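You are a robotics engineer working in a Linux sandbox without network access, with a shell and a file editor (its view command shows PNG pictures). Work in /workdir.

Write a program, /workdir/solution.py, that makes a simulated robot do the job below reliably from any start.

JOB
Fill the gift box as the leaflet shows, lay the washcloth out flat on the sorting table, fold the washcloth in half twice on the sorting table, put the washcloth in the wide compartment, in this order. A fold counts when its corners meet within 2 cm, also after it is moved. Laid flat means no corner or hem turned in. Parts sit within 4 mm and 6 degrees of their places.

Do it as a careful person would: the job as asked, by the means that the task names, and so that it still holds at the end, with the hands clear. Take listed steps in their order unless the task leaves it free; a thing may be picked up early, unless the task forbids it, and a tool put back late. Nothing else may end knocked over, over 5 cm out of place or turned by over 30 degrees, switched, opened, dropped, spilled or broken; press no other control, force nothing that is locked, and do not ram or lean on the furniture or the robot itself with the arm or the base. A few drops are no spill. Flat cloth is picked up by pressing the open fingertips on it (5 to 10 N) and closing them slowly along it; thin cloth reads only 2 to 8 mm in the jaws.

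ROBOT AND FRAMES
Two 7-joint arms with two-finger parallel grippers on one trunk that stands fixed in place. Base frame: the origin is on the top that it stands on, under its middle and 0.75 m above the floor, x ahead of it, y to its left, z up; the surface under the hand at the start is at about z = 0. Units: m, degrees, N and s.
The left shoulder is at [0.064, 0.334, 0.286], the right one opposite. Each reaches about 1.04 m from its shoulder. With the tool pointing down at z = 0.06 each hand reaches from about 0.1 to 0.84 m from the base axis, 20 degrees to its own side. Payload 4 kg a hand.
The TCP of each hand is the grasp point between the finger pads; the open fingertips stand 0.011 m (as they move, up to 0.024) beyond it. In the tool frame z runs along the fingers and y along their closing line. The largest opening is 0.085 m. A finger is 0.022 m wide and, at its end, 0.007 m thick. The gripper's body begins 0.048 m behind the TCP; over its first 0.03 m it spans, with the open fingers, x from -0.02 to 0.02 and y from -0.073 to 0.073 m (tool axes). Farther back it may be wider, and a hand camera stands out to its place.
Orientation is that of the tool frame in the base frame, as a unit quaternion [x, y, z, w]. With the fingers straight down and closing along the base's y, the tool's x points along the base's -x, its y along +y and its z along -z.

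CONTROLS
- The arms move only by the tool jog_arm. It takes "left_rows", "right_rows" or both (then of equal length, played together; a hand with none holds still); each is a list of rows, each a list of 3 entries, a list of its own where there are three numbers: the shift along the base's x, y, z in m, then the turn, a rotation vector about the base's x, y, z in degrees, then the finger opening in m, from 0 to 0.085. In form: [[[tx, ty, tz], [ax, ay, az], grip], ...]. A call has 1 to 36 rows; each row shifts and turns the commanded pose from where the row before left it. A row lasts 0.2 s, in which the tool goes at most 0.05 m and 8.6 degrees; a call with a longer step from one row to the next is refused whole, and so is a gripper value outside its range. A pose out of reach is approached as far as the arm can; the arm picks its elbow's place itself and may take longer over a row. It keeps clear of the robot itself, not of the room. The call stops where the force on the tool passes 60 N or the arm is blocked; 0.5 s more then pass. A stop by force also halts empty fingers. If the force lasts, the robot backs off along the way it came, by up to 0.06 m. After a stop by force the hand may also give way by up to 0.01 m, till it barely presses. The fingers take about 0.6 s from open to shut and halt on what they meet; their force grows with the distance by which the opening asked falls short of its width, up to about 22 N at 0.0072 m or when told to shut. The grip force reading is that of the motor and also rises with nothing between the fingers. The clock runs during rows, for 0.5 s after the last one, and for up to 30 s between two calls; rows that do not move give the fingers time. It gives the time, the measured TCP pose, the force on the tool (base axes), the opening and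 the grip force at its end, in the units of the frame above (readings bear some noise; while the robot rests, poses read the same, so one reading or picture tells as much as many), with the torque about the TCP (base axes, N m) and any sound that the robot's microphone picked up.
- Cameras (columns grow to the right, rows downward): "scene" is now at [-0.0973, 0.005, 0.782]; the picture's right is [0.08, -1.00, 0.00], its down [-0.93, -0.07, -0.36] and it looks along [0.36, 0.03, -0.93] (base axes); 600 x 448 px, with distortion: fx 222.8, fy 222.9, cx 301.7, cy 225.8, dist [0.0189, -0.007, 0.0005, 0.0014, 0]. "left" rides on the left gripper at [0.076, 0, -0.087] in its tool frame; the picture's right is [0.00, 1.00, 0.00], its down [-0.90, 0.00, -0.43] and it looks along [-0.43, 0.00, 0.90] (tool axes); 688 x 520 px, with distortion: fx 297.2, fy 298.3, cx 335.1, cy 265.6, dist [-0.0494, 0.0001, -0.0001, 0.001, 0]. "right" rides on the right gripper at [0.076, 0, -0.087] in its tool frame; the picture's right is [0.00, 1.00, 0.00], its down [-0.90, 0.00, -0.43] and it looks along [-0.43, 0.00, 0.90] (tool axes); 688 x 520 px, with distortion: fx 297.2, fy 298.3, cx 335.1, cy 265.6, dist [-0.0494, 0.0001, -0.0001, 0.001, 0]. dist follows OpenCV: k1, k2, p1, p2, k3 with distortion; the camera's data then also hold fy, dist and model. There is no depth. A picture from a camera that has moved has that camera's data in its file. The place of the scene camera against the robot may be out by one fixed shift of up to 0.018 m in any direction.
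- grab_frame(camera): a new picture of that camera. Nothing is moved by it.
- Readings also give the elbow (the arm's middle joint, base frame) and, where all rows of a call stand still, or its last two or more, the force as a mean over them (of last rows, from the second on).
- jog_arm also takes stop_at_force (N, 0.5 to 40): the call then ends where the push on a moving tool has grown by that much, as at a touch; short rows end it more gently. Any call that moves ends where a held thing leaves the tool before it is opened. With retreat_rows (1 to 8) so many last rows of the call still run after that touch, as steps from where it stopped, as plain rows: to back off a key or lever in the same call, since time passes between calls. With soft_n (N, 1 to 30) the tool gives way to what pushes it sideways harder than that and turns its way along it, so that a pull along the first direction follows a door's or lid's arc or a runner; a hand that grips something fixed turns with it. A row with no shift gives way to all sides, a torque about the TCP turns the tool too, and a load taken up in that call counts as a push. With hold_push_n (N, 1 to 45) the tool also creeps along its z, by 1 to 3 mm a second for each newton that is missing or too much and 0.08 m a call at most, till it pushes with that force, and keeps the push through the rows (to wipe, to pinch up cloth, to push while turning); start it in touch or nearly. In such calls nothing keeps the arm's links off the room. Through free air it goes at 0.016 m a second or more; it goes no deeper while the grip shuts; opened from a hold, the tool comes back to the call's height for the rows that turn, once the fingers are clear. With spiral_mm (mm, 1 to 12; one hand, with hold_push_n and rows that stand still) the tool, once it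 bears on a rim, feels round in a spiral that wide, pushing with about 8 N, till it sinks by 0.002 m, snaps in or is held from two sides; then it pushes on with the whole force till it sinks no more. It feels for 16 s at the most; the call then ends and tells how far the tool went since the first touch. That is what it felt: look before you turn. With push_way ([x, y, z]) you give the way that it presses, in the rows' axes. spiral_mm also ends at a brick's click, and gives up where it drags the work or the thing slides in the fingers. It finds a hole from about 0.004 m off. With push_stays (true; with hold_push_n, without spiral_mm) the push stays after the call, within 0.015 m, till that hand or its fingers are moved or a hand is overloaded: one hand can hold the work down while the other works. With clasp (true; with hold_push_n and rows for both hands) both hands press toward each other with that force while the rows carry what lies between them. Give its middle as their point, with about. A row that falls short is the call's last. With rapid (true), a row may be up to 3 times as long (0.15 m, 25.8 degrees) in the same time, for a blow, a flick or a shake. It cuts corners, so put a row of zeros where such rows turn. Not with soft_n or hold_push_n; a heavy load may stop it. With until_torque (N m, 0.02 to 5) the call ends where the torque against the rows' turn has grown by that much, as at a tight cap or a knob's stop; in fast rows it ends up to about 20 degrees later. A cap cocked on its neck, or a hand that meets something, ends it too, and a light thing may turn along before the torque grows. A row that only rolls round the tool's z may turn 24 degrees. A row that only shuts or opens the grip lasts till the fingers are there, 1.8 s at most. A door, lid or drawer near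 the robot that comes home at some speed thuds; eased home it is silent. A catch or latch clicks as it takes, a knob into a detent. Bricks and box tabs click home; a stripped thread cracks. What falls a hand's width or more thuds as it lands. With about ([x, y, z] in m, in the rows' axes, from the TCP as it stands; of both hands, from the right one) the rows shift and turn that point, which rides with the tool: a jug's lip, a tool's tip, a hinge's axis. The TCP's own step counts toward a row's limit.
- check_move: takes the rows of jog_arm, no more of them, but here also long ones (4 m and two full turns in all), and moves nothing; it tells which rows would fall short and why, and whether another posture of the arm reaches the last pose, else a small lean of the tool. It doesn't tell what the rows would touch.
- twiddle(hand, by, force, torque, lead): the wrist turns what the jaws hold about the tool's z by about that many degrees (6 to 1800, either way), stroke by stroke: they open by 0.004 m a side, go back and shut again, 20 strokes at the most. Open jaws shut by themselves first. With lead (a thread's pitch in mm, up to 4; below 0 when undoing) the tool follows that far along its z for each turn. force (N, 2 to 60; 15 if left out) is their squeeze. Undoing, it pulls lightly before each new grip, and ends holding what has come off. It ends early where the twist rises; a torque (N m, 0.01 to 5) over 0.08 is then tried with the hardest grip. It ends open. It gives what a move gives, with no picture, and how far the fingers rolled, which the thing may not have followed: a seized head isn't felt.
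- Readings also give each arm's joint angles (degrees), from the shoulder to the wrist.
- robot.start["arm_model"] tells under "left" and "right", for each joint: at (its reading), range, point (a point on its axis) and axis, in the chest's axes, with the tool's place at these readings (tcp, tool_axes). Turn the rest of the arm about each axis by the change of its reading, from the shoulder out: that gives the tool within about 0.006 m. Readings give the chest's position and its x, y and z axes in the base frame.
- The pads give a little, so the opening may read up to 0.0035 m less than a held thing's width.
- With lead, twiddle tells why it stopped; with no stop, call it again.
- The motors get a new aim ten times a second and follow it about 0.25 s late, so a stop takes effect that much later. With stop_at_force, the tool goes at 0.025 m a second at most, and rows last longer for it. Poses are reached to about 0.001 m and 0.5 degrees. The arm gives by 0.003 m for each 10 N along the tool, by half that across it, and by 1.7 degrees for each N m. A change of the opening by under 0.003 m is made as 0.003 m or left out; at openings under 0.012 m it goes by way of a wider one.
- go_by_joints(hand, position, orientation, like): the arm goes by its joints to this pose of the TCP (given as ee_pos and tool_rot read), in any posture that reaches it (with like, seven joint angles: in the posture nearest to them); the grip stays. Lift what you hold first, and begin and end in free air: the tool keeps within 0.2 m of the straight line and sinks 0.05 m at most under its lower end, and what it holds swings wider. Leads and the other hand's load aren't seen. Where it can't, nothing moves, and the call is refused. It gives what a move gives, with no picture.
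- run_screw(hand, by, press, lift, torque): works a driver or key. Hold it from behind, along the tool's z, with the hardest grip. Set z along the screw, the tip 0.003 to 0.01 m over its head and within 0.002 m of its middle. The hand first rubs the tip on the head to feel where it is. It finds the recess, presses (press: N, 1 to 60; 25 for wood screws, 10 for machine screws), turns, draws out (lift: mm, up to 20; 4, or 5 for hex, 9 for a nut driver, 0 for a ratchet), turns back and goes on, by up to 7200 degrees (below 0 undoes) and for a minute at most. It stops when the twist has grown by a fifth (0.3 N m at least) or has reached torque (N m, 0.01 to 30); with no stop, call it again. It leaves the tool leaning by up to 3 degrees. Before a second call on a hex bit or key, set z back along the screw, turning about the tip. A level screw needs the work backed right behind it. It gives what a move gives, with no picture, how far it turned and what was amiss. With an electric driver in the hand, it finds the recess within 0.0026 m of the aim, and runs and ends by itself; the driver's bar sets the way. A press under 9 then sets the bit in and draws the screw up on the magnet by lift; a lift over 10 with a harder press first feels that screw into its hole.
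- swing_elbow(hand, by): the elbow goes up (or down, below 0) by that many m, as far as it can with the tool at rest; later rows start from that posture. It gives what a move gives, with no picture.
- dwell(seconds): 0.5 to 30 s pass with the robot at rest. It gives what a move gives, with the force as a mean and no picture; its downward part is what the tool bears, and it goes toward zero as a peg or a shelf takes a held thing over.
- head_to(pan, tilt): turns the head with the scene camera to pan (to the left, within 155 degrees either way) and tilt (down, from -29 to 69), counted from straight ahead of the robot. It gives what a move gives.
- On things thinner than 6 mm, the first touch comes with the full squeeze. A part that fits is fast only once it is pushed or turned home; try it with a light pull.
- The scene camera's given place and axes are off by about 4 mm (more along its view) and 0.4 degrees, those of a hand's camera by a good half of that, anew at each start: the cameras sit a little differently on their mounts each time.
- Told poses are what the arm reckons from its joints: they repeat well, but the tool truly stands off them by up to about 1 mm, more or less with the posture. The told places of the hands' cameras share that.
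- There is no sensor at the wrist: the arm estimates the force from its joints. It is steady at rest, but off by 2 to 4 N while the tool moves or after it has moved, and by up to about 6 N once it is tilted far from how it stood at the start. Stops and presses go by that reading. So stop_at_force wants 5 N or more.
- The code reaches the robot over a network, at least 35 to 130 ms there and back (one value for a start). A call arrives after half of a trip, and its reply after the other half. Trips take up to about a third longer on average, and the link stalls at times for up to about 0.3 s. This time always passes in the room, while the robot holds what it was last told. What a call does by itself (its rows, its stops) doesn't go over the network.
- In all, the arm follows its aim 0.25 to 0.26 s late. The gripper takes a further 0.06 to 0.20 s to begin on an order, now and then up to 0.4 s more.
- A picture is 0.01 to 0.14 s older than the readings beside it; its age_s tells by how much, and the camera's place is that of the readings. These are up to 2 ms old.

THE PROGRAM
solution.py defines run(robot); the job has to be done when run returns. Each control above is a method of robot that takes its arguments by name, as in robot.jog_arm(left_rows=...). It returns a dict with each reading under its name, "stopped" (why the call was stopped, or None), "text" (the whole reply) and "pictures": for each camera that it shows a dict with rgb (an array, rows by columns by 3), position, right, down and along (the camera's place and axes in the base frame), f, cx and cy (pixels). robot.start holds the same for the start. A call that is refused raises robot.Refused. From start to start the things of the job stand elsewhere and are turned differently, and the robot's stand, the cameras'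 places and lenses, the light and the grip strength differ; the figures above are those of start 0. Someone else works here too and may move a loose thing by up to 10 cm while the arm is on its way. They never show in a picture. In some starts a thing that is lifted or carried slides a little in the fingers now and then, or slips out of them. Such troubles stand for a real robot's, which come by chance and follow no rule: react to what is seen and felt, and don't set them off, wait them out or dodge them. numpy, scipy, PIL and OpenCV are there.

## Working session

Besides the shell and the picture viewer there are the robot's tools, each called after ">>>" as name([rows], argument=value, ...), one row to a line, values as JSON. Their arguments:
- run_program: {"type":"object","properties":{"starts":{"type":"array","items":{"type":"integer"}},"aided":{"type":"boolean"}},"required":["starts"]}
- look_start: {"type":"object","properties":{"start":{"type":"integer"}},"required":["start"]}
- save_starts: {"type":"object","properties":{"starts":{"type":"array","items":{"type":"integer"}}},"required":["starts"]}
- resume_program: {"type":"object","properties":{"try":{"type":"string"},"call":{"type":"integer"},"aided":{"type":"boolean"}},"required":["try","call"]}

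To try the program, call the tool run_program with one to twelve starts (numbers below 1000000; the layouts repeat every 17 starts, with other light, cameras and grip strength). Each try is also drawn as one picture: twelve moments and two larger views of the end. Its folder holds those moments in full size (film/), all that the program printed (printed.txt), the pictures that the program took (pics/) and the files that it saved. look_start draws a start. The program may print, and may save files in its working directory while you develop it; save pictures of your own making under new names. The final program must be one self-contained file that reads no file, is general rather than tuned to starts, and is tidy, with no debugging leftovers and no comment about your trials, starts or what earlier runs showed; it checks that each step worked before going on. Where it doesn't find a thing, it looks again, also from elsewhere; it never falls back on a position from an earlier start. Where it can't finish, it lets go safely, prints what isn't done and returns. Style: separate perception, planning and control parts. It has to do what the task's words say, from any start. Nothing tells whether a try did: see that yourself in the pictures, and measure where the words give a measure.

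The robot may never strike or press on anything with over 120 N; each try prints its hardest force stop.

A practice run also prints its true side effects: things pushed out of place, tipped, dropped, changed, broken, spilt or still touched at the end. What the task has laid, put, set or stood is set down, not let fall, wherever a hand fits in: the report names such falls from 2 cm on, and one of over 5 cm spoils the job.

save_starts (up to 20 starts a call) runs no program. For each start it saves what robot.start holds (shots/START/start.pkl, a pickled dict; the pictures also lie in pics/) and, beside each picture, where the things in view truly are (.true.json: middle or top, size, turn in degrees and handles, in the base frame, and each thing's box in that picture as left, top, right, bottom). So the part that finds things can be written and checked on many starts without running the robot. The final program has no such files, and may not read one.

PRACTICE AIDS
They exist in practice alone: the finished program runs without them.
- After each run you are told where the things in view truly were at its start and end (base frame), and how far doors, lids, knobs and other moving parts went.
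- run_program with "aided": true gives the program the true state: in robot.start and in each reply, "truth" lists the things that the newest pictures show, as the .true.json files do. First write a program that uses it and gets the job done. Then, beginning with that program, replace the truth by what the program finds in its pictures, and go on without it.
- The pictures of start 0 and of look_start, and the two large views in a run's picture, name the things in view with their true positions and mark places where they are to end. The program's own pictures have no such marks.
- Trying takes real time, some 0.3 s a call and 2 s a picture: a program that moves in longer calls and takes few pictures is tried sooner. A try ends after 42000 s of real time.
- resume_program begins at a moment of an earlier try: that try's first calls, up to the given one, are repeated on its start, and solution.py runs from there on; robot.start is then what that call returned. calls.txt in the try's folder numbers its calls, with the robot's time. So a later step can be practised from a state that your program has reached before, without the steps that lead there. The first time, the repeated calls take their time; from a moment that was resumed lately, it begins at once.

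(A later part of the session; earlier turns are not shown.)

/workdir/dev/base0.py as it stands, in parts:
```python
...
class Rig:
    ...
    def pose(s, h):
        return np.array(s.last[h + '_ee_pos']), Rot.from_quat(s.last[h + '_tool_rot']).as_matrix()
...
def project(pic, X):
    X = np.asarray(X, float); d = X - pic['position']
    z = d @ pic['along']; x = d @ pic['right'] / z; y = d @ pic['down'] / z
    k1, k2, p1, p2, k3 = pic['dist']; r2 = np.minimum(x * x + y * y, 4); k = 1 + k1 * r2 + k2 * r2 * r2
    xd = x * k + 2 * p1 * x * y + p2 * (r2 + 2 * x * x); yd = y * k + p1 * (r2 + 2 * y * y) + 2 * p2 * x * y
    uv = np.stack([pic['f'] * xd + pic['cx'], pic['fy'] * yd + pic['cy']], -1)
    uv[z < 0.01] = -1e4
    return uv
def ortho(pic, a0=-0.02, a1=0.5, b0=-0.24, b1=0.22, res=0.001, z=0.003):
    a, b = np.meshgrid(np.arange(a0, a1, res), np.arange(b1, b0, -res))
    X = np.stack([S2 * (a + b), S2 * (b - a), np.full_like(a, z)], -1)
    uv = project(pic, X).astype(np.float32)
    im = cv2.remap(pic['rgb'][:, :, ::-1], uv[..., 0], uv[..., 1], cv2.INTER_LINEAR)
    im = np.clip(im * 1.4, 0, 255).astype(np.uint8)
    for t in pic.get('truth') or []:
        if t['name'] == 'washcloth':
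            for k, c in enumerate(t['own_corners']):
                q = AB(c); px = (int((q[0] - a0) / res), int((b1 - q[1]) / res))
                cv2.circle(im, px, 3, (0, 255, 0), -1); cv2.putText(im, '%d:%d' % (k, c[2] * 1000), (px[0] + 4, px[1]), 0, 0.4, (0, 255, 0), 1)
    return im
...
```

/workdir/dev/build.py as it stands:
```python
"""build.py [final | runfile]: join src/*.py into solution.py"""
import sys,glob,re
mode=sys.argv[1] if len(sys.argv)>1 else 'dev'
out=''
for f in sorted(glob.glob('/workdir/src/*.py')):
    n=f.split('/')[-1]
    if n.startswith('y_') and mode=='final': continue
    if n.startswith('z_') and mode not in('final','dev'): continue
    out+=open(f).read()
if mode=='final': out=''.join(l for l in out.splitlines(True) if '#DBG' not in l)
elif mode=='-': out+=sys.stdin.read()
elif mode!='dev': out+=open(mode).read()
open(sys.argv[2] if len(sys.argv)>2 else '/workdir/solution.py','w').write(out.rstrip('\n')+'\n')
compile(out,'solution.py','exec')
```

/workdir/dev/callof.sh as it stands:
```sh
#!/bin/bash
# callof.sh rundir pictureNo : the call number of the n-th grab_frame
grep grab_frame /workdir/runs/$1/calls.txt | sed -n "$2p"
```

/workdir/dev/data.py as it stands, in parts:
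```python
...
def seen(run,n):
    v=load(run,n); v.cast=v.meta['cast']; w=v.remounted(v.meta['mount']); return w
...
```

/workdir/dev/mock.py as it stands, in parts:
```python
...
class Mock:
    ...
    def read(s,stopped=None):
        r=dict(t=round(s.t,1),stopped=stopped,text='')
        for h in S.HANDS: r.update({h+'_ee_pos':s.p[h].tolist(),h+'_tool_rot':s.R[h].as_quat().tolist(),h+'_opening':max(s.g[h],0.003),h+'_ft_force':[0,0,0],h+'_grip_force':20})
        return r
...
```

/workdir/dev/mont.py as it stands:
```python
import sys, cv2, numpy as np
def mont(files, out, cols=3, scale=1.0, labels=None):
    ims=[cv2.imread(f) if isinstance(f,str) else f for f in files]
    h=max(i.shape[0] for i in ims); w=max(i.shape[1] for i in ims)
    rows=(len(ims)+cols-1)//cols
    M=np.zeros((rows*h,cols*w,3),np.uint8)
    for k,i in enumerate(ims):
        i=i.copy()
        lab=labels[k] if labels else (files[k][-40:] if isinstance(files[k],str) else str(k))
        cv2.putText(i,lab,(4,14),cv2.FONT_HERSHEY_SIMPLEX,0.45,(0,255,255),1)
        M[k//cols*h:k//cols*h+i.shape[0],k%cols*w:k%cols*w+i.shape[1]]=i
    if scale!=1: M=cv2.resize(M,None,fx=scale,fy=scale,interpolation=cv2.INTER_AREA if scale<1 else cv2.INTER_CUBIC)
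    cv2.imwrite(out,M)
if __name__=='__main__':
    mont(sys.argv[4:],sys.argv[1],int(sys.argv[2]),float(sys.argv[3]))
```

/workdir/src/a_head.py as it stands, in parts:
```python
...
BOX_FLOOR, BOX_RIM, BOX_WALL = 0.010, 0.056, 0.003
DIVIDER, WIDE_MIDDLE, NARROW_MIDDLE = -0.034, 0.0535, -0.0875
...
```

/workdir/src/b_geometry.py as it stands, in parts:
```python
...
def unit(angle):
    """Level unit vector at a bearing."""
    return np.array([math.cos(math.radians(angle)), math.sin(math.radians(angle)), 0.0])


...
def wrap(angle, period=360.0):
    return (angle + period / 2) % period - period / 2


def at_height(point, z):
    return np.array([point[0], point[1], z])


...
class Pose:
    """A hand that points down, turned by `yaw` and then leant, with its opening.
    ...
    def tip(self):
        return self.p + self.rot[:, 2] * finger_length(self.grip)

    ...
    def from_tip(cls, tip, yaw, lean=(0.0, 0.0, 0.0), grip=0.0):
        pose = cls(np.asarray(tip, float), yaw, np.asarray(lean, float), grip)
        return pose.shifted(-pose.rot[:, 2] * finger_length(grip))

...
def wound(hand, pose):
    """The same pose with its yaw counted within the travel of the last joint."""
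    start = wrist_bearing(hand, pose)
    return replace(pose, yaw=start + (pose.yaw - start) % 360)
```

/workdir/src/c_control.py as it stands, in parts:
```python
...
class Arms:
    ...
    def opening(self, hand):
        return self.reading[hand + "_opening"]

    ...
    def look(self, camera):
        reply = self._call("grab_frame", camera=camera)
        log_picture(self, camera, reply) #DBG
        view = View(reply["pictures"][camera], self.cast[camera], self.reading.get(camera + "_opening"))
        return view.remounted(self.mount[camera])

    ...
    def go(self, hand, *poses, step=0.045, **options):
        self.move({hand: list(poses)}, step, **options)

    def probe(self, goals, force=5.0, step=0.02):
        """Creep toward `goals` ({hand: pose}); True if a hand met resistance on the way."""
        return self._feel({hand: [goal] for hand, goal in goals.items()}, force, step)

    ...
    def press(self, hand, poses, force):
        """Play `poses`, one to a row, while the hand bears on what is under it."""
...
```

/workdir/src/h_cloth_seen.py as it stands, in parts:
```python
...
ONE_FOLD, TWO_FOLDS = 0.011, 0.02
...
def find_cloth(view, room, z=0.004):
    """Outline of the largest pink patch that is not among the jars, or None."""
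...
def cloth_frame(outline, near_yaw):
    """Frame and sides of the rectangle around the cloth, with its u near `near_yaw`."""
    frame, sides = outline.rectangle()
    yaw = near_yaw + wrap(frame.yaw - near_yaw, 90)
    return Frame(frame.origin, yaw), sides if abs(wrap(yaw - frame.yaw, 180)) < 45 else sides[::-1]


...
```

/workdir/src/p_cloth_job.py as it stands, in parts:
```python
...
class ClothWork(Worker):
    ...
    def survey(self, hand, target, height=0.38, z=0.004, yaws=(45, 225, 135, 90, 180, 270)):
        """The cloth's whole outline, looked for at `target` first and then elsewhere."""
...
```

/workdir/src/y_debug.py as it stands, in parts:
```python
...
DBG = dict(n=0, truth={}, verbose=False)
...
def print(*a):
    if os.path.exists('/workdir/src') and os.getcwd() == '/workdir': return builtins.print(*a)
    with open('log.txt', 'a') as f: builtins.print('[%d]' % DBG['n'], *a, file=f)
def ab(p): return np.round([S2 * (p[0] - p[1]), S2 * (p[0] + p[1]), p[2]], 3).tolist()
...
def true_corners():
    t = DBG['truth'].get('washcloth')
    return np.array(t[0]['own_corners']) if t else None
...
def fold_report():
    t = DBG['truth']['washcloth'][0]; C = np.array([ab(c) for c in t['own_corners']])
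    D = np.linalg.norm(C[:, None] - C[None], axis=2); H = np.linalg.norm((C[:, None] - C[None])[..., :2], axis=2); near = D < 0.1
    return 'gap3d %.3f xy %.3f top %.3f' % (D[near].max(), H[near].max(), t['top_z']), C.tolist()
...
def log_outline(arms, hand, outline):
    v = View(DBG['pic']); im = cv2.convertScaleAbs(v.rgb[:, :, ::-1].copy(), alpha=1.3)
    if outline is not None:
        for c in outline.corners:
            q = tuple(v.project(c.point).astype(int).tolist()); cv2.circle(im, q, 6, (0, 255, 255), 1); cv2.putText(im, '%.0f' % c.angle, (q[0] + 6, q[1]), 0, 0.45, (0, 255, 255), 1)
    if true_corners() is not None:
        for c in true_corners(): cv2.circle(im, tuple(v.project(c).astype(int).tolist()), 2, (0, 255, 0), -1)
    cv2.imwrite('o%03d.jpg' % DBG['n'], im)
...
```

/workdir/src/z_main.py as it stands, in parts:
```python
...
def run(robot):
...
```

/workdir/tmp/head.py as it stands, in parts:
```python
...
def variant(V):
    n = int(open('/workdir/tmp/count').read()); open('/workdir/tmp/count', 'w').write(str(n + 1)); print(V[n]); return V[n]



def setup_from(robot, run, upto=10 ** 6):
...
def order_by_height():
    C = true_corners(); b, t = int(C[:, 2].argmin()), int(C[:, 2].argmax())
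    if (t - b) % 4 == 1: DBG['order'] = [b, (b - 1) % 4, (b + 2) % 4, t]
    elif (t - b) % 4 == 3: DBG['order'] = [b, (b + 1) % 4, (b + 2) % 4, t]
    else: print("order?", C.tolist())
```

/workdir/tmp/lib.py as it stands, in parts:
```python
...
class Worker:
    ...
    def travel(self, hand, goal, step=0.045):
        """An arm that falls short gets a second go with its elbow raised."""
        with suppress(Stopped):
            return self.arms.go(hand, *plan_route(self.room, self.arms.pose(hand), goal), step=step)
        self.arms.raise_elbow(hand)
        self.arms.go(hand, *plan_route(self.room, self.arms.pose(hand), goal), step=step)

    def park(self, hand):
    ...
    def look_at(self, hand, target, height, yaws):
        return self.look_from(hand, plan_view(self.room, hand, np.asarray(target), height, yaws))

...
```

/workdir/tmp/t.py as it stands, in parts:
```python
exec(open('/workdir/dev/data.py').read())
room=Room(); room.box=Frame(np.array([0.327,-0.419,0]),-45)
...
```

View /workdir/tmp/m.jpg

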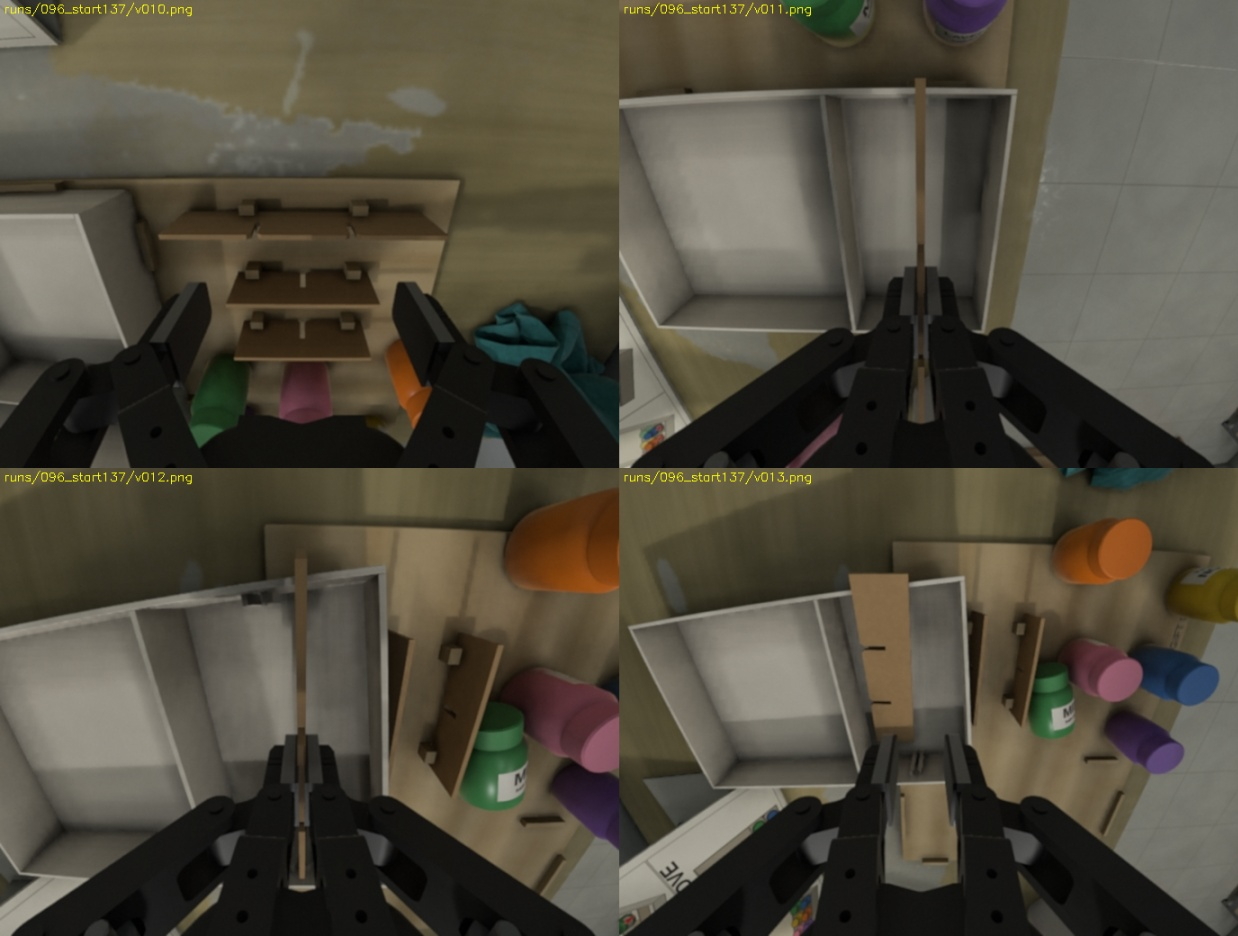

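```bash
cd /workdir; for d in runs/06[6-9]* runs/0[78]* runs/09[0-4]*; do echo "$d: $(head -1 $d/log.txt | cut -c1-90) | $(grep -E 'pinched' $d/log.txt | tail -1 | grep -oE 'op [0-9.]+|c[0-9]:[0-9]+mm' | tr '\n' ' ') | $(grep -E 'table|STOWED|TUCKED|INBOX' $d/log.txt | grep -oE 'xy [0-9.]+' | tr '\n' ' ')"; done 2>/dev/null; ls tmp/*.py; cat tmp/r11.py
```

```text
runs/066_start125: [0] {'run': '065_start125'} | op 0.0095  | xy 0.014 xy 0.027 
runs/067_start125: [0] {'run': '065_start125', 'aside': -0.03} | op 0.0095  | xy 0.014 xy 0.030 
runs/068_start130: [0] {'run': '065_start130'} | op 0.0137  | xy 0.011 xy 0.022 
runs/069_start130: [0] {'run': '065_start130', 'aside': -0.03} | op 0.0127  | xy 0.011 xy 0.016 
runs/070_start130: [0] ('065_start130', [{'at': (-1, -1), 'd': 0.045, 'lean': 10}, {'at': (-1, -1), 'd': 0.04 | op 0.0060  | 
runs/071_start130: [0] ('065_start130', [{'at': (1, 1), 'd': 0.045, 'lean': 10}, {'at': (1, 1), 'd': 0.045, ' | op 0.0072  | 
runs/072_start125: [0] ('065_start125', [{'at': (-1, -1), 'd': 0.045, 'lean': 10}, {'at': (-1, -1), 'd': 0.04 | op 0.0082  | 
runs/073_start125: [0] ('065_start125', [{'at': (1, 1), 'd': 0.045, 'lean': 10}, {'at': (1, 1), 'd': 0.045, ' |  | 
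runs/074_start130: [0] ('065_start130', {'overs': (0, 0.008, 0.016), 'inset': 0.05, 'yaw': 135, 'grip': 0.03, | op 0.0137 c2:100mm  | xy 0.024 
runs/075_start125: [0] ('065_start125', {'overs': (0, 0.008, 0.016), 'inset': 0.05, 'yaw': 135, 'grip': 0.03, | op 0.0105 c2:98mm  | xy 0.019 
runs/076_start125: [0] {'run': '065_start125', 'aside': -0.035, 'lean': 8, 'd': 0.045, 'path': [(-0.1, 0.165) | op 0.0105  | xy 0.014 xy 0.023 
runs/077_start125: [0] {'run': '065_start125', 'aside': -0.035, 'lean': 8, 'd': 0.035, 'path': [(-0.1, 0.165) | op 0.0085  | xy 0.014 xy 0.019 
runs/078_start130: [0] {'run': '065_start130', 'aside': -0.035, 'lean': 8, 'd': 0.045, 'path': [(-0.1, 0.165) | op 0.0100  | xy 0.011 xy 0.020 
runs/079_start130: [0] {'run': '065_start130', 'aside': -0.035, 'lean': 8, 'd': 0.035, 'path': [(-0.1, 0.165) | op 0.0084  | xy 0.011 xy 0.019 
runs/080_start125: [0] {'run': '065_start125', 'aside': -0.035, 'lean': 8, 'd': 0.035, 'path': [(-0.1, 0.165, | op 0.0088 c2:97mm  | xy 0.014 xy 0.025 
runs/081_start130: [0] {'run': '065_start130', 'aside': -0.035, 'lean': 8, 'd': 0.035, 'path': [(-0.1, 0.165, | op 0.0084 c2:95mm  | xy 0.011 xy 0.016 
runs/082_start0: [0] [71.9, 8.7, -7.9, 104.3, 1.3, 67.1, 54.7] [7.9, 3.5, -18.0, 110.4, 1.1, 66.2, -71.3] |  | 
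runs/083_start127: [0] 065_start127 | op 0.0036 c3:25mm  | 
runs/084_start127: [0] 065_start127 | op 0.0068 c3:67mm  | 
runs/085_start127: [0] 065_start127 | op 0.0083 c2:97mm  | xy 0.025 xy 0.023 
runs/086_start127: [0] {'run': '065_start127', 'aside': 0.035} | op 0.0088 c2:97mm  | xy 0.012 xy 0.020 
runs/087_start125: [0] {'run': '065_start125', 'aside': 0.035} | op 0.0068 c2:96mm  | xy 0.014 xy 0.032 
runs/088_start130: [0] {'run': '065_start130', 'aside': 0.035} | op 0.0084 c2:98mm  | xy 0.011 xy 0.016 
runs/089_start127: [0] {'run': '065_start127', 'aside': 0.015, 'dv': -0.008} | op 0.0088 c2:104mm  | xy 0.012 xy 0.027 xy 0.016 
runs/090_start125: [0] {'run': '065_start125', 'aside': 0.015, 'dv': -0.008} | op 0.0068 c2:100mm  | xy 0.014 xy 0.019 xy 0.026 
runs/091_start130: [0] {'run': '065_start130', 'aside': 0.015, 'dv': -0.008} | op 0.0076 c2:103mm  | xy 0.011 xy 0.015 xy 0.014 
runs/092_start127: [0] {'run': '065_start127', 'aside': 0.035, 'dv': -0.01, 'lean': 16, 'd': 0.04} | op 0.0096 c2:89mm  | xy 0.012 xy 0.018 xy 0.016 
runs/093_start125: [0] {'run': '065_start125', 'aside': 0.035, 'dv': -0.01, 'lean': 16, 'd': 0.04} | op 0.0085 c2:91mm  | xy 0.014 xy 0.027 xy 0.016 
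runs/094_start130: [0] {'run': '065_start130', 'aside': 0.035, 'dv': -0.01, 'lean': 16, 'd': 0.04} | op 0.0084 c2:92mm  | xy 0.011 xy 0.018 xy 0.018 
tmp/d_view_old.py
tmp/e.py
tmp/e1.py
tmp/e10.py
tmp/e11.py
tmp/e2.py
tmp/e3.py
tmp/e4.py
tmp/e5.py
tmp/e6.py
tmp/e7.py
tmp/e8.py
tmp/e9.py
tmp/ed.py
tmp/f1.py
tmp/f2.py
tmp/final.py
tmp/fit_arms.py
tmp/head.py
tmp/lay17.py
tmp/lib.py
tmp/place.py
tmp/pre.py
tmp/r1.py
tmp/r10.py
tmp/r11.py
tmp/r12.py
tmp/r2.py
tmp/r3.py
tmp/r4.py
tmp/r5.py
tmp/r6.py
tmp/r7.py
tmp/r8.py
tmp/r9.py
tmp/reg1.py
tmp/reg2.py
tmp/s1.py
tmp/s2.py
tmp/s3.py
tmp/t.py
tmp/t1.py
tmp/t2.py
tmp/t3.py
tmp/t4.py
tmp/t5.py
tmp/t6.py

def plan_stow2(room, pad, sides, V):
    box = room.box
    if V.get('edge', 'N') == 'N':
        pad, sides = Frame(pad.origin, pad.yaw + 90), sides[::-1]
    turn = wrap(box.yaw - pad.yaw)
    def way(pinch, aside):
        start, lean, v = pinch.pose(0.0).tip, unit(box.yaw) * -V.get('lean', 8), WIDE_MIDDLE + aside + V.get('dv', 0)
        marks = [(start + unit(pad.yaw) * along + UP * z, pinch.yaw, pinch.lean)
                 for along, z in ((0.0, 0.05), (0.0, 0.11), (0.0, 0.17))]
        marks += [(box.at(u, v, z), pinch.yaw + turn, lean) for u, z in V.get('path', (
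            (-0.09, 0.165), (-0.06, 0.15), (-0.045, 0.125), (-0.01, 0.09), (0.013, 0.05),
            (0.024, 0.027), (0.036, 0.022)))]
        poses = [plan_pose(room, "right", *mark, margin=-1) for mark in marks]
        return poses if all(poses) else None
    aside = V.get('aside', 0.035)
    d = V.get('d', 0.035)
    pinch = plan_pinch(room, "right", pad.at(sides[0] / 2, aside), pad.yaw + 180,
                       lambda pinch: way(pinch, aside), V.get('lean', 8), (0,), depth=d, opening=d + 0.014, height=0.05)
    print(pinch)
    poses = way(pinch, aside)
    end = poses[-1]
    undo = Pinch(end.tip + unit(box.yaw) * pinch.depth, box.yaw + 180, end.yaw, end.lean, pinch.depth)
    release = [undo.pose(opening, end.tip[2] + 0.1 * opening) for opening in (0.02, 0.028, 0.028)]
    return pinch, poses, release + [release[-1].raised(0.03), release[-1].raised(0.09)], turn

def rel(turn=0):
    C = np.array([ab(c) for c in true_corners()])[DBG['order']]; C[:, :2] -= C[0, :2]
    c, s = math.cos(math.radians(-turn)), math.sin(math.radians(-turn))
    C[:, :2] = C[:, :2] @ np.array([[c, s], [-s, c]])
    return fold_report()[0], (C * 1000).round().astype(int).tolist()

def run(robot):
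    V = variant(eval(open('/workdir/tmp/jobs').read()))
    arms, room, w = setup_from(robot, V['run'], V.get('upto', 10 ** 6))
    if V.get('room'): arms, room, w = setup_from(robot, V['room'])
    try:
        outline = w.survey("left", w.strip.at(0.035, 0.065), 0.26, TWO_FOLDS)
        order_by_height(); print('table', rel())
        w.park("left")
        pinch, poses, release, turn = plan_stow2(room, *cloth_frame(outline, w.strip.yaw), V)
        w.pinch("right", pinch, corner=False, z=TWO_FOLDS)
        arms.go("right", *poses[:3], step=0.02)
        arms.go("right", *poses[3:6], step=0.02)
        arms.go("right", *poses[6:], step=0.012)
        arms.go("right", *release)
        outline = find_cloth(w.view_compartment(), room, 0.024); log_outline(arms, "right", outline)
        print('STOWED', rel(turn), np.round(room.box.to_local(true_corners()).mean(0), 3).tolist())
        box = room.box
        local = box.to_local(outline.points)[:, :2] * (1, -1)
        near = np.linalg.norm(local - local[local.sum(1).argmin()], axis=1) < 0.035
        stack = (local[near].min(0) + (0.009, 0.005)) * (1, -1)
        print('stack', stack.round(3), np.round(cloth_frame(outline, box.yaw)[1], 3))
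        def at(place, z): return wound("right", Pose.from_tip(box.at(place[0] + 0.055, place[1] - 0.05, BOX_FLOOR + z), box.yaw + 180, grip=0.03))
        w.travel("right", at(stack, 0.06))
        for over in V.get('overs', (0.005,)):
            home = np.array([BOX_WALL - BOX_HALF[0] - over, stack[1]])
            arms.go("right", at(stack, 0.013), step=0.012)
            arms.go("right", at(home, 0.013), at(home, 0.013), step=0.006)
            arms.go("right", at(home, 0.03), at(home, 0.09), step=0.012)
            stack = home
            outline = find_cloth(w.view_compartment(), room, 0.024); log_outline(arms, "right", outline)
            print('TUCKED', over, rel(turn), np.round(room.box.to_local(true_corners()).mean(0), 3).tolist(), np.round(cloth_frame(outline, box.yaw)[1], 3))
    except Exception:
        import traceback; print('CRASH', traceback.format_exc()[-400:])
    print('end', arms.reading['t'])
```

```bash
cd /workdir; python3 dev/mont.py tmp/m.jpg 4 0.55 runs/096_start139/o099.jpg runs/096_start139/o101.jpg runs/096_start139/o102.jpg runs/096_start139/o103.jpg runs/096_start141/o076.jpg runs/096_start141/o078.jpg runs/096_start141/o079.jpg runs/096_start141/o080.jpg runs/096_start151/o077.jpg runs/096_start151/o079.jpg runs/096_start151/o080.jpg runs/096_start151/o081.jpg
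```

```text
(no output)
```

View /workdir/tmp/m.jpg

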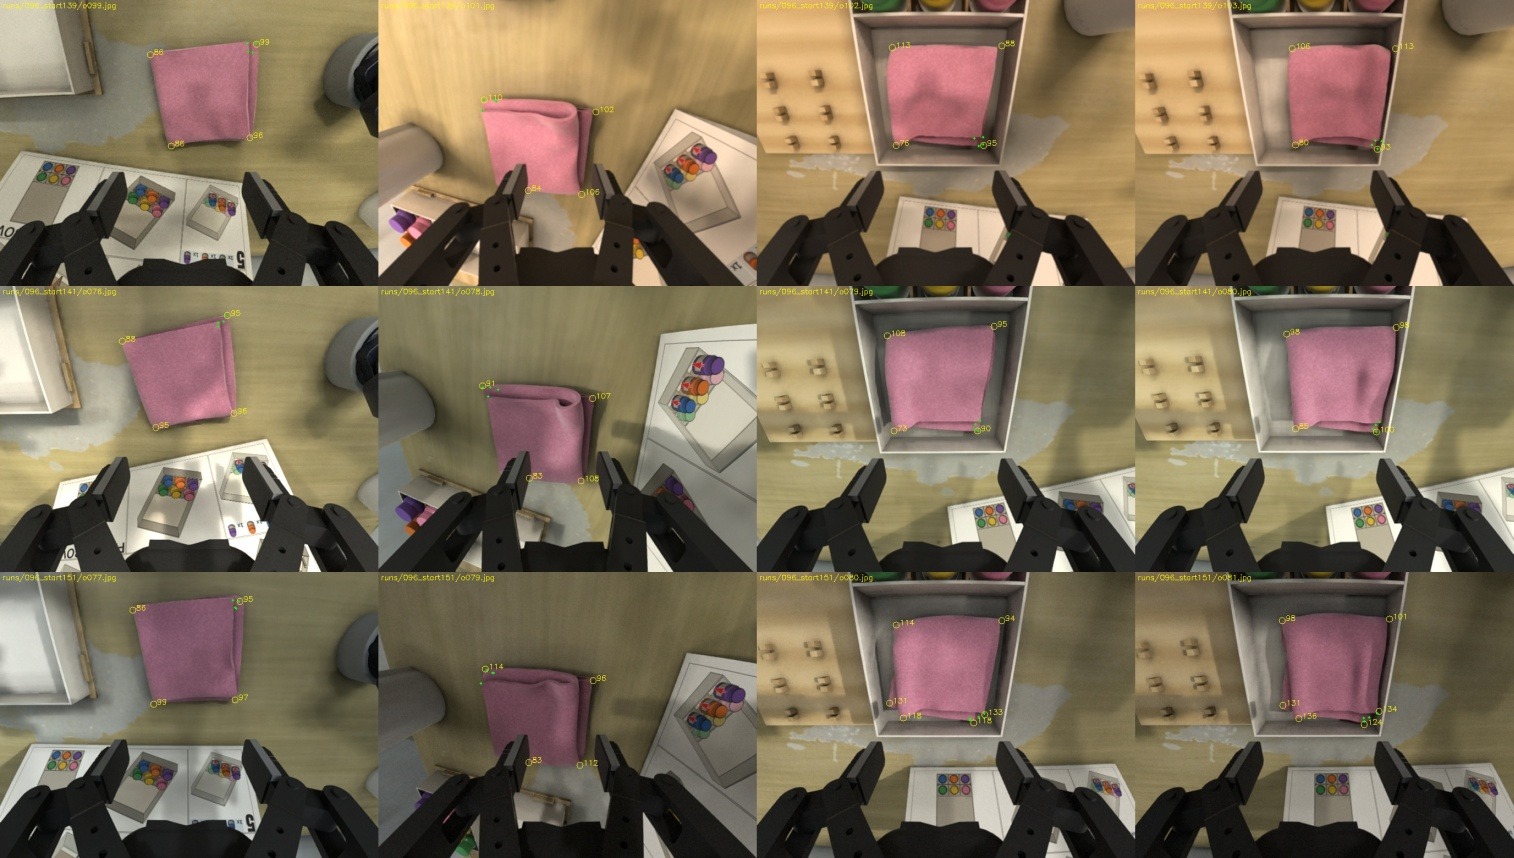

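```bash
cd /workdir; for d in runs/07[0-5]*; do echo == $d; cut -c1-230 $d/log.txt | grep -v "strip \[" ; done; cat tmp/r7.py | head -60
```

```text
== runs/070_start130
[0] ('065_start130', [{'at': (-1, -1), 'd': 0.045, 'lean': 10}, {'at': (-1, -1), 'd': 0.045, 'lean': 10}])
[1] table  0.011 top 0.039 [[0, 0, 3], [-1, -5, 8], [-8, -1, 8], [2, 3, 28]]
[2]   pinched left z 0.0091 op 0.0084 gf 9.6 lean [10.  1.  0.] c2:29mm
[3] pinched  [[0, 0, 8], [3, -1, 17], [-4, 4, 17], [-1, 5, 30]] z 0.0104 op 0.0084
[4] up  [[0, 0, 186], [3, -1, 195], [-3, 3, 195], [-1, 4, 209]] z 0.1886 op 0.0079
[5] down  [[0, 0, 9], [-11, 28, 18], [-17, 33, 19], [-15, 33, 32]] z 0.0122 op 0.0079
[6] table  0.039 top 0.034 [[0, 0, 10], [-33, 10, 9], [-37, 12, 13], [-25, 15, 34]]
[7]   pinched left z 0.0085 op 0.006 gf 17.1 lean [10.  1.  0.] c2:22mm
[8] pinched  [[0, 0, 8], [-15, 29, 11], [-19, 32, 14], [-12, 26, 29]] z 0.0105 op 0.0060
[9] up  [[0, 0, 10], [29, 107, 189], [25, 110, 192], [32, 104, 207]] z 0.1883 op 0.0060
[10] down  [[0, 0, 11], [-69, 32, 12], [-73, 34, 15], [-66, 29, 29]] z 0.0112 op 0.0060
[11] table  0.090 top 0.032 [[0, 0, 11], [-81, 19, 7], [-89, 15, 10], [-80, 17, 30]]
== runs/071_start130
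[0] ('065_start130', [{'at': (1, 1), 'd': 0.045, 'lean': 10}, {'at': (1, 1), 'd': 0.045, 'lean': 10}])
[1] table  0.011 top 0.039 [[0, 0, 3], [-1, -5, 8], [-8, -1, 8], [2, 3, 28]]
[2]   pinched left z 0.0085 op 0.0079 gf 37.3 lean [-10.  -1.   0.] c2:138mm
[3] pinched  [[0, 0, 3], [0, -5, 8], [-8, 0, 8], [3, 2, 28]] z 0.0095 op 0.0079
[4] up  [[0, 0, 29], [-20, -4, 30], [-40, 1, 31], [-36, -21, 53]] z 0.1873 op 0.0079
[5] down  [[0, 0, 3], [-17, -2, 3], [-31, 5, 4], [-7, 3, 29]] z 0.0131 op 0.0079
[6] table  0.031 top 0.034 [[0, 0, 3], [-17, -4, 3], [-31, 3, 4], [-7, 1, 29]]
[7]   pinched left z 0.0107 op 0.0072 gf 41.5 lean [-7.  4.  0.] c1:141mm
[8] pinched  [[0, 0, 3], [-17, -4, 3], [-32, 3, 4], [-7, 1, 29]] z 0.0101 op 0.0072
[9] up  [[0, 0, 19], [-18, 5, 18], [-38, 5, 24], [-26, -26, 41]] z 0.1878 op 0.0067
[10] down  [[0, 0, 3], [-21, 3, 3], [-32, 10, 3], [-1, 5, 29]] z 0.0138 op 0.0065
[11] table  0.033 top 0.035 [[0, 0, 3], [-21, 1, 3], [-32, 8, 3], [-1, 3, 29]]
== runs/072_start125
[0] ('065_start125', [{'at': (-1, -1), 'd': 0.045, 'lean': 10}, {'at': (-1, -1), 'd': 0.045, 'lean': 10}])
[1] table  0.014 top 0.038 [[0, 0, 3], [-10, 5, 7], [-11, 4, 13], [0, 13, 30]]
[2]   pinched left z 0.0091 op 0.0082 gf 23.3 lean [10.  0.  0.] c2:30mm
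[3] pinched  [[0, 0, 10], [-9, 6, 21], [-9, 5, 25], [-5, 8, 30]] z 0.0092 op 0.0082
[4] up  [[0, 0, 189], [-9, 6, 199], [-9, 5, 204], [-6, 7, 208]] z 0.1876 op 0.0082
[5] down  [[0, 0, 12], [-9, 6, 22], [-9, 5, 27], [-6, 8, 32]] z 0.0112 op 0.0082
[6] table  0.019 top 0.037 [[0, 0, 5], [-15, 10, 13], [-16, 10, 19], [-4, 17, 35]]
[7]   pinched left z 0.0089 op 0.0082 gf 11.8 lean [10.  0.  0.] c2:23mm
[8] pinched  [[0, 0, 8], [4, 31, 17], [4, 30, 22], [8, 30, 31]] z 0.0104 op 0.0082
[9] up  [[0, 0, 3], [34, 113, 195], [33, 113, 200], [38, 113, 209]] z 0.1883 op 0.0082
[10] down  [[0, 0, 8], [-62, 49, 17], [-62, 48, 22], [-58, 48, 31]] z 0.0105 op 0.0082
[11] table  0.087 top 0.030 [[0, 0, 9], [-82, 28, 5], [-82, 28, 11], [-72, 34, 26]]
== runs/073_start125
[0] ('065_start125', [{'at': (1, 1), 'd': 0.045, 'lean': 10}, {'at': (1, 1), 'd': 0.045, 'lean': 10}])
[1] table  0.014 top 0.038 [[0, 0, 3], [-10, 5, 7], [-11, 4, 13], [0, 13, 30]]
[2]   pinched left z 0.0082 op 0.0085 gf 18.8 lean [-10.  -0.   0.] c2:138mm
[3] pinched  [[0, 0, 3], [-9, 5, 7], [-11, 4, 13], [-1, 14, 30]] z 0.0090 op 0.0085
[4] up  [[0, 0, 27], [-26, 9, 21], [-44, 14, 25], [-48, -7, 47]] z 0.1876 op 0.0082
[5] down  [[0, 0, 3], [-67, -49, 4], [-84, -33, 3], [-68, -40, 27]] z 0.0127 op 0.0082
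[6] table  0.093 top 0.036 [[0, 0, 3], [-67, -50, 4], [-85, -38, 3], [-68, -41, 27]]
[7] CRASH V)
                 ~~~~~^^^^^^
  File "solution.py", line 2304, in cycle
    pinch = w.pinch(hand, pinch, corner=False); rep("pinched")
  File "solution.py", line 1869, in pinch
    raise Failed("the cloth is no longer where it was seen")
<run_path>.Failed: the cloth is no longer where it was seen

== runs/074_start130
[0] ('065_start130', {'overs': (0, 0.008, 0.016), 'inset': 0.05, 'yaw': 135, 'grip': 0.03, 'z': 0.013})
[2]   pinched right z 0.0102 op 0.0137 gf 40.4 lean [-12.   9.   0.] c2:100mm
[3]   STOWED gap3d 0.030 xy 0.024 top 0.046 [[0, 0, 13], [0, -5, 18], [-21, 7, 17], [-3, 1, 40]] [-0.046, -0.011, 0.013]
[4] room 0.009 from [-0.052 -0.01   0.022]
[5] pushed 0  0.021 top 0.046 [[0, 0, 13], [3, -3, 20], [-9, 14, 17], [1, 4, 44]] [-0.4 -1.2  6.7] [ 2.5 -2.8  6.6]
[6] free  0.021 top 0.048 [[0, 0, 13], [5, -1, 20], [-7, 16, 13], [2, 1, 47]] [-0.076, -0.03, 0.013] [0.528, -0.065, 0.031]
[7] room 0.007 from [-0.076 -0.026  0.023]
[8] pushed 0.008  0.018 top 0.050 [[0, 0, 13], [6, 1, 19], [-6, 15, 13], [1, 2, 50]] [-0.3 -0.8  7.3] [ 3.2 -0.8  6.1]
[9] free  0.018 top 0.053 [[0, 0, 13], [6, -1, 19], [-6, 13, 13], [1, -1, 50]] [-0.079, -0.031, 0.013] [0.527, -0.066, 0.031]
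[10] room 0.005 from [-0.079 -0.028  0.024]
[11] pushed 0.016  0.018 top 0.059 [[0, 0, 12], [7, 0, 18], [-5, 14, 12], [3, 0, 51]] [ 0.2 -0.6  6.8] [3.5 0.  5.7]
[12] free  0.023 top 0.069 [[0, 0, 12], [5, -1, 17], [-5, 14, 13], [13, 0, 63]] [-0.08, -0.032, 0.012] [0.526, -0.066, 0.031]
== runs/075_start125
[0] ('065_start125', {'overs': (0, 0.008, 0.016), 'inset': 0.05, 'yaw': 135, 'grip': 0.03, 'z': 0.013})
[2]   pinched right z 0.0101 op 0.0105 gf 36.9 lean [-11.  10.   0.] c2:98mm
[3]   STOWED gap3d 0.033 xy 0.019 top 0.044 [[0, 0, 13], [1, 3, 19], [4, 1, 24], [19, 2, 40]] [-0.067, -0.015, 0.013]
[4] room 0.009 from [-0.061 -0.013  0.024]
[5] pushed 0  0.021 top 0.043 [[0, 0, 13], [0, 3, 20], [4, 1, 24], [20, 6, 41]] [1.2 0.5 7.2] [3.8 1.7 6.7]
[6] free  0.016 top 0.043 [[0, 0, 13], [0, 4, 19], [0, -1, 23], [15, -2, 41]] [-0.083, -0.025, 0.013] [0.528, -0.065, 0.031]
[7] room 0.007 from [-0.08  -0.025  0.024]
[8] pushed 0.008  0.017 top 0.050 [[0, 0, 13], [0, 4, 19], [0, -3, 22], [16, -2, 46]] [-0.5  3.8  5.7] [4.1 1.8 5.4]
[9] free  0.017 top 0.048 [[0, 0, 13], [0, 4, 19], [0, -3, 22], [15, -5, 46]] [-0.085, -0.027, 0.013] [0.527, -0.066, 0.031]
[10] room 0.005 from [-0.081 -0.028  0.025]
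[11] pushed 0.016  0.025 top 0.062 [[0, 0, 12], [0, 4, 18], [2, -4, 20], [24, -4, 57]] [2.1 1.7 7.2] [4.8 2.5 3.9]
[12] free  0.031 top 0.062 [[0, 0, 12], [0, 4, 18], [2, -4, 19], [29, -6, 60]] [-0.085, -0.027, 0.012] [0.526, -0.066, 0.031]

BASE = dict(d=0.045, lean=15, aside=0.0, lift=((0, 0.05), (0, 0.11), (0.03, 0.17)),
            path=[(-0.1, 0.165), (-0.07, 0.15), (-0.055, 0.125), (-0.02, 0.09), (0.003, 0.05), (0.014, 0.025), (0.02, 0.02), (0.034, 0.02)], unpinch=True)
def stow_x(w, outline, V):
    arms, room, box = w.arms, w.room, w.room.box
    pad, sides = cloth_frame(outline, w.strip.yaw); w.park("left")
    pinch = plan_pinch(room, "right", pad.at(sides[0] / 2, V["aside"]), pad.yaw + 180, None, V["lean"], (0,), depth=V["d"], opening=V["d"] + 0.014, height=0.05)
    pinch = w.pinch("right", pinch, corner=False)
    def rep(t): arms.look("right"); print(t, gaps().split("top")[1][6:], "z %.4f op %.4f" % (arms.pose("right").tip[2], arms.opening("right")))
    start = arms.pose("right").tip; yaw = pinch.yaw + wrap(box.yaw - pad.yaw)
    def at(tip, yaw, lean): return plan_pose(room, "right", tip, yaw, lean, margin=-1)
    arms.go("right", *[at(at_height(start, z) + unit(pad.yaw) * u, pinch.yaw, pinch.lean) for u, z in V["lift"]], step=0.02)
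    poses = [at(box.at(u + 0.045 - V["d"], WIDE_MIDDLE + V["aside"], z), yaw, unit(box.yaw) * l) for u, z, l in V["path"]]
    print("yaw %.0f" % pinch.yaw, "room", [round(float(room.clearance(p, inside=True)), 3) for p in poses[-3:]], round(room.clearance(poses[-1].opened(0.04), inside=True), 3))
    arms.go("right", *poses[:3], step=0.02)
    arms.go("right", *poses[3:], step=0.012)
    rep("down")
    if V["unpinch"]:
        last = poses[-1]; d = Pinch(last.tip + unit(box.yaw) * V["d"], box.yaw + 180, last.yaw, last.lean, V["d"])
        ps = [d.pose(o, last.tip[2] + 0.1 * o) for o in (0.02, 0.028, 0.028)]
        arms.go("right", *ps, ps[-1].raised(0.03), ps[-1].raised(0.09))
    else: w.let_go("right", opening=0.04)
    w.look_at("right", box.at(0, WIDE_MIDDLE), 0.25, (45, 135, 225))
    print("  STOWED", gaps(), np.round(box.to_local(true_corners()[DBG["order"][0]]), 3).tolist())

def run(robot):
    V = BASE | variant(eval(open('/workdir/tmp/jobs').read()))
    arms, room, w = setup_from(robot, V["run"])
    try:
        w.park("right"); o = w.survey("left", w.strip.at(0.05, 0.065), 0.26, 0.02); order_by_height(); print("table", gaps())
        stow_x(w, o, V)
    except Exception:
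        import traceback; print('CRASH', traceback.format_exc())
```

```bash
cd /workdir; cat > tmp/crop.py <<'EOF'
import sys,cv2,numpy as np,pickle
exec(open('/workdir/dev/data.py').read())
def crop(run,n,half=130,scale=1.9):
    v=seen(run,n); C=np.array(v.T['washcloth'][0]['own_corners']); c=v.project(np.array(v.T['washcloth'][0]['centre'])).astype(int)
    im=cv2.copyMakeBorder(v.rgb[:,:,::-1],half,half,half,half,0)[c[1]:c[1]+2*half,c[0]:c[0]+2*half]
    g=cv2.createCLAHE(3.0,(3,3)).apply(np.ascontiguousarray(im[...,2]))
    im=cv2.resize(cv2.cvtColor(g,cv2.COLOR_GRAY2BGR),None,fx=scale,fy=scale,interpolation=cv2.INTER_CUBIC)
    for k,col in zip(np.argsort(C[:,2]),((255,0,0),(0,255,0),(0,255,255),(0,0,255))):
        cv2.circle(im,tuple(((v.project(C[k])-c+half)*scale).astype(int).tolist()),3,col,-1)
    cv2.putText(im,'%s %d'%(run[-3:],n),(5,15),0,0.5,(0,255,255),1); return im
if __name__=='__main__':
    ims=[crop(a.split(':')[0],int(a.split(':')[1])) for a in sys.argv[2:]]; k=int(sys.argv[1])
    ims+=[ims[0]*0]*(-len(ims)%k)
    cv2.imwrite('/workdir/tmp/m.jpg',np.vstack([np.hstack(ims[i:i+k]) for i in range(0,len(ims),k)]))
EOF
cat dev/data.py | head -30; python3 dev/build.py dev; python3 tmp/crop.py 3 096_start139:102 096_start141:79 096_start151:80 096_start143:85 096_start150:108 096_start136:79
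```

```text
import sys,subprocess,pickle,glob,os
sys.path.insert(0,'/workdir/dev'); os.chdir('/workdir')
subprocess.run('echo "" | python3 dev/build.py - tmp/lib.py',shell=True)
exec(open('/workdir/tmp/lib.py').read())
def load(run,n):
    p=pickle.load(open(f'/workdir/runs/{run}/v{n:03d}.pkl','rb')); p['rgb']=cv2.imread(f'/workdir/runs/{run}/v{n:03d}.png')[:,:,::-1].copy()
    v=View(p); T={}
    for t in p['truth'] or []: T.setdefault(t['name'],[]).append(t)
    v.T=T; v.meta=p; return v
RUNS=['039_start%d'%s for s in (0,3,27,48,67,77)]
def show(v,pts=(),gain=1.6,col=(0,255,0)):
    im=cv2.convertScaleAbs(v.rgb[:,:,::-1].copy(),alpha=gain)
    for q in v.project(np.reshape(pts,(-1,3))): cv2.circle(im,tuple((q*16).astype(int).tolist()),12,col,-1,cv2.LINE_AA,4)
    return im
from mont import mont
def calibrated(r):
    V={n:load(r,n) for n in range(1,12)}
    g=fit_box([V[n] for n in (1,2,3,4)],spot_box(V[1],(0.38,-0.5)).frame,mount_free=True)
    l=fit_box([V[11]],g.frame,NO_PLAY,True)
    V={n:load(r,n) for n in range(1,12)}
    V={n:v.remounted(g.mount if n<9 else l.mount) for n,v in V.items()}
    cr,cl=white_of(V[2],g.frame),white_of(V[11],g.frame)
    for n,v in V.items(): v.cast=cr if n<9 else cl
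    return V,g.frame
np.set_printoptions(precision=1,suppress=True,linewidth=200)
def seen(run,n):
    v=load(run,n); v.cast=v.meta['cast']; w=v.remounted(v.meta['mount']); return w
def gray(a,lo,hi): return cv2.cvtColor((np.clip((a-lo)/(hi-lo),0,1)*255).astype(np.uint8),cv2.COLOR_GRAY2BGR)
```

View /workdir/tmp/m.jpg

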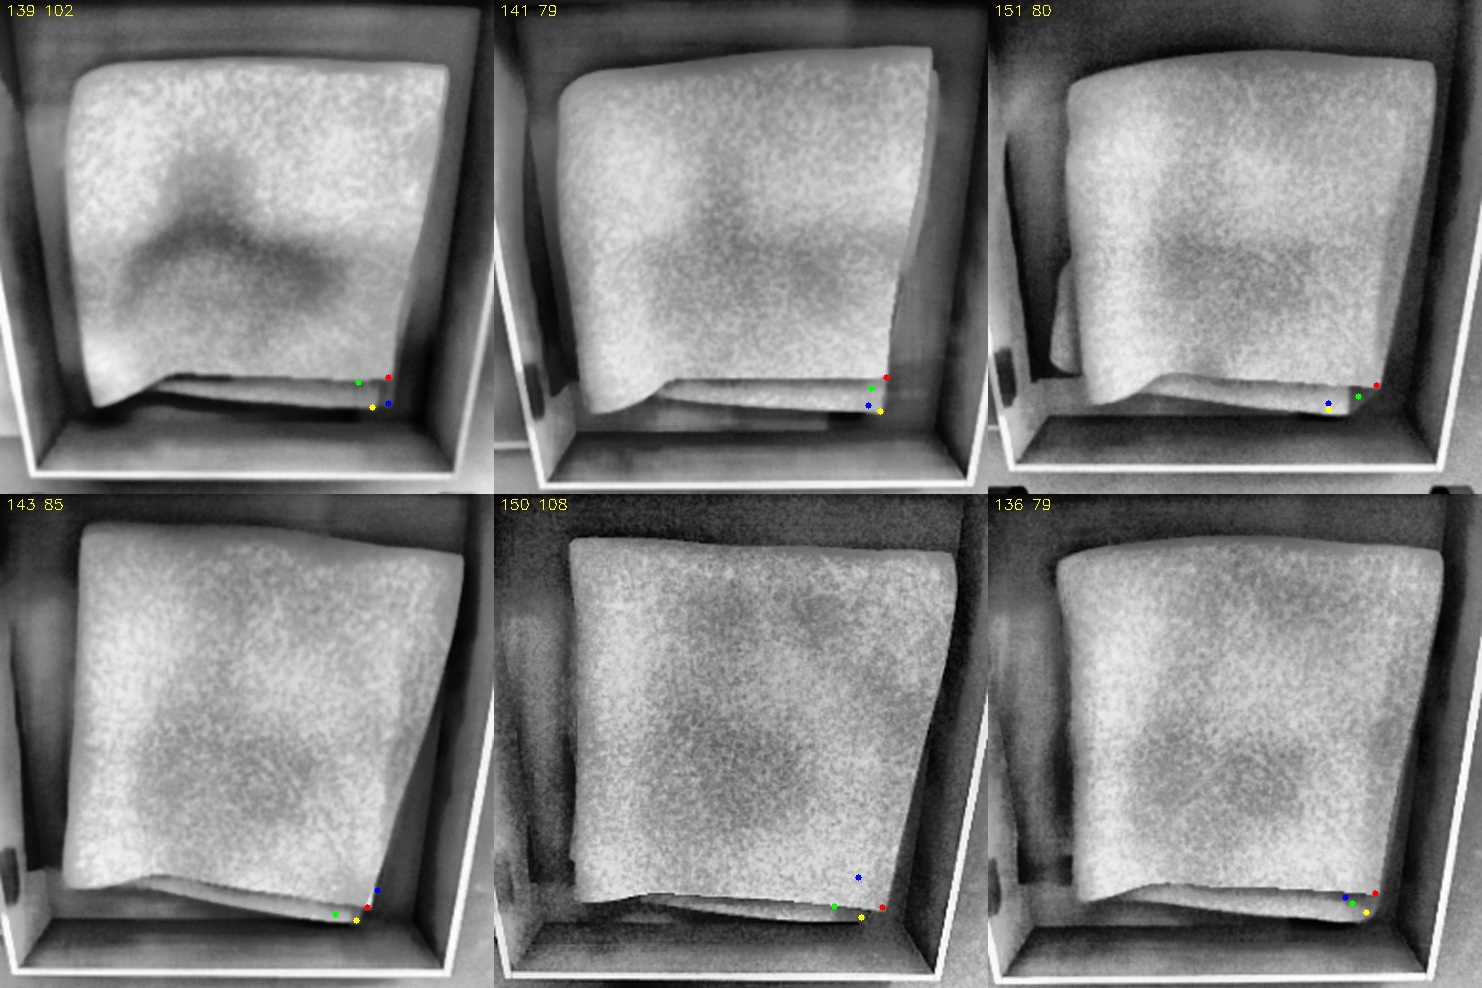

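```bash
cd /workdir; cat > tmp/r13.py <<'EOF'

def rel(turn=0):
    C = np.array([ab(c) for c in true_corners()])[DBG['order']]; C[:, :2] -= C[0, :2]
    c, s = math.cos(math.radians(-turn)), math.sin(math.radians(-turn))
    C[:, :2] = C[:, :2] @ np.array([[c, s], [-s, c]])
    return fold_report()[0][12:] + ' ' + str((C * 1000).round().astype(int).tolist()).replace(' ', '')

def ridge(w, V, outline):
    arms, room = w.arms, w.room
    pad, sides = cloth_frame(outline, w.strip.yaw)
    def rep(t): arms.look("right"); print(t, rel(), "z %.4f op %.4f" % (arms.pose("right").tip[2], arms.opening("right")))
    centre, o = pad.at(V['du'] - sides[0] / 2, V['dv'] - sides[1] / 2), V['o']
    yaw = pad.yaw + V.get('th', 0) + 270
    def at(p, z, o): return wound("right", Pose.from_tip(at_height(p, z), yaw, grip=o))
    w.travel("right", at(centre, 0.06, o))
    arms.go("right", at(centre, 0.03, o), step=0.015)
    arms.probe({"right": at(centre, -0.005, o)})
    arms.press("right", [at(centre, 0, x) for x in (*np.linspace(o, 0.3 * o, 6), 0, 0)], 8.0)
    rep(" pinched")
    arms.go("right", at(centre, 0.04, 0), at(centre, 0.13, 0), step=0.02)
    rep(" up")
    if V.get('box'):
        box = room.box; yaw += wrap(box.yaw - pad.yaw)
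        end = box.at(V['du'] - sides[0] / 2 + V.get('bu', 0), WIDE_MIDDLE + V['dv'] - sides[1] / 2); way, floor = unit(box.yaw + V.get('from', 0)), BOX_FLOOR
    else:
        end, way, floor = centre, unit(pad.yaw + V.get('from', 0)), 0
    path = [at(end + way * d, floor + z, 0) for d, z in V.get('path', ((0.05, 0.13), (0.05, 0.075), (0.02, 0.04), (0.0, 0.015)))]
    arms.go("right", path[0], step=0.03); arms.go("right", *path[1:], step=0.012)
    rep(" down")
    zs = V.get('z', 0.009)
    arms.go("right", at(end, floor + zs, 0), *[at(end, floor + zs, x) for x in np.linspace(0.02, o * V.get('un', 0.9), 6)], step=0.006)
    arms.go("right", at(end, floor + 0.03, o * V.get('un', 0.9)), at(end, floor + 0.09, o * V.get('un', 0.9)), step=0.012)
    v = w.look_at("right", at_height(end, 0), 0.25, [room.box.yaw + t for t in (90, 180, 270)])
    outline = find_cloth(v, room, floor + 0.014); log_outline(arms, "right", outline)
    print('RESULT', rel(), np.round(cloth_frame(outline, w.strip.yaw)[1], 3))
    return outline

def run(robot):
    run, Vs = variant(eval(open('/workdir/tmp/jobs').read()))
    arms, room, w = setup_from(robot, run)
    try:
        w.park("right")
        outline = w.survey("left", w.strip.at(0.035, 0.065), 0.26, TWO_FOLDS)
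        order_by_height(); print('table', rel())
        w.park("left")
        for V in Vs:
            print(V); outline = ridge(w, V, outline)
    except Exception:
        import traceback; print('CRASH', traceback.format_exc()[-400:])
    print('end', arms.reading['t'])
EOF
echo 0 > tmp/count; cat > tmp/jobs <<'EOF'
[("096_start151", [dict(du=0.05,dv=0.05,o=0.065), dict(du=0.05,dv=0.05,o=0.065)]),
 ("096_start151", [dict(du=0.05,dv=0.05,o=0.065,th=90,**{'from':90}), dict(du=0.05,dv=0.05,o=0.065,th=90,**{'from':90})]),
 ("096_start151", [dict(du=0.05,dv=0.05,o=0.065,th=45,**{'from':45}), dict(du=0.05,dv=0.05,o=0.065,th=45,**{'from':45})]),
]
EOF
cat tmp/head.py tmp/r13.py | python3 dev/build.py -; dev/callof.sh runs/096_start151 77;  dev/callof.sh runs/096_start141 76; dev/callof.sh runs/096_start136 76; dev/callof.sh runs/096_start143 82
```

```text
grep: /workdir/runs/runs/096_start151/calls.txt: No such file or directory
grep: /workdir/runs/runs/096_start141/calls.txt: No such file or directory
grep: /workdir/runs/runs/096_start136/calls.txt: No such file or directory
grep: /workdir/runs/runs/096_start143/calls.txt: No such file or directory
```

```bash
cd /workdir; dev/callof.sh 096_start151 77;  dev/callof.sh 096_start141 76; dev/callof.sh 096_start136 76; dev/callof.sh 096_start143 82
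```

```text
289 478.2 s grab_frame
302 554.5 s grab_frame
283 493.7 s grab_frame
329 554.9 s grab_frame
```

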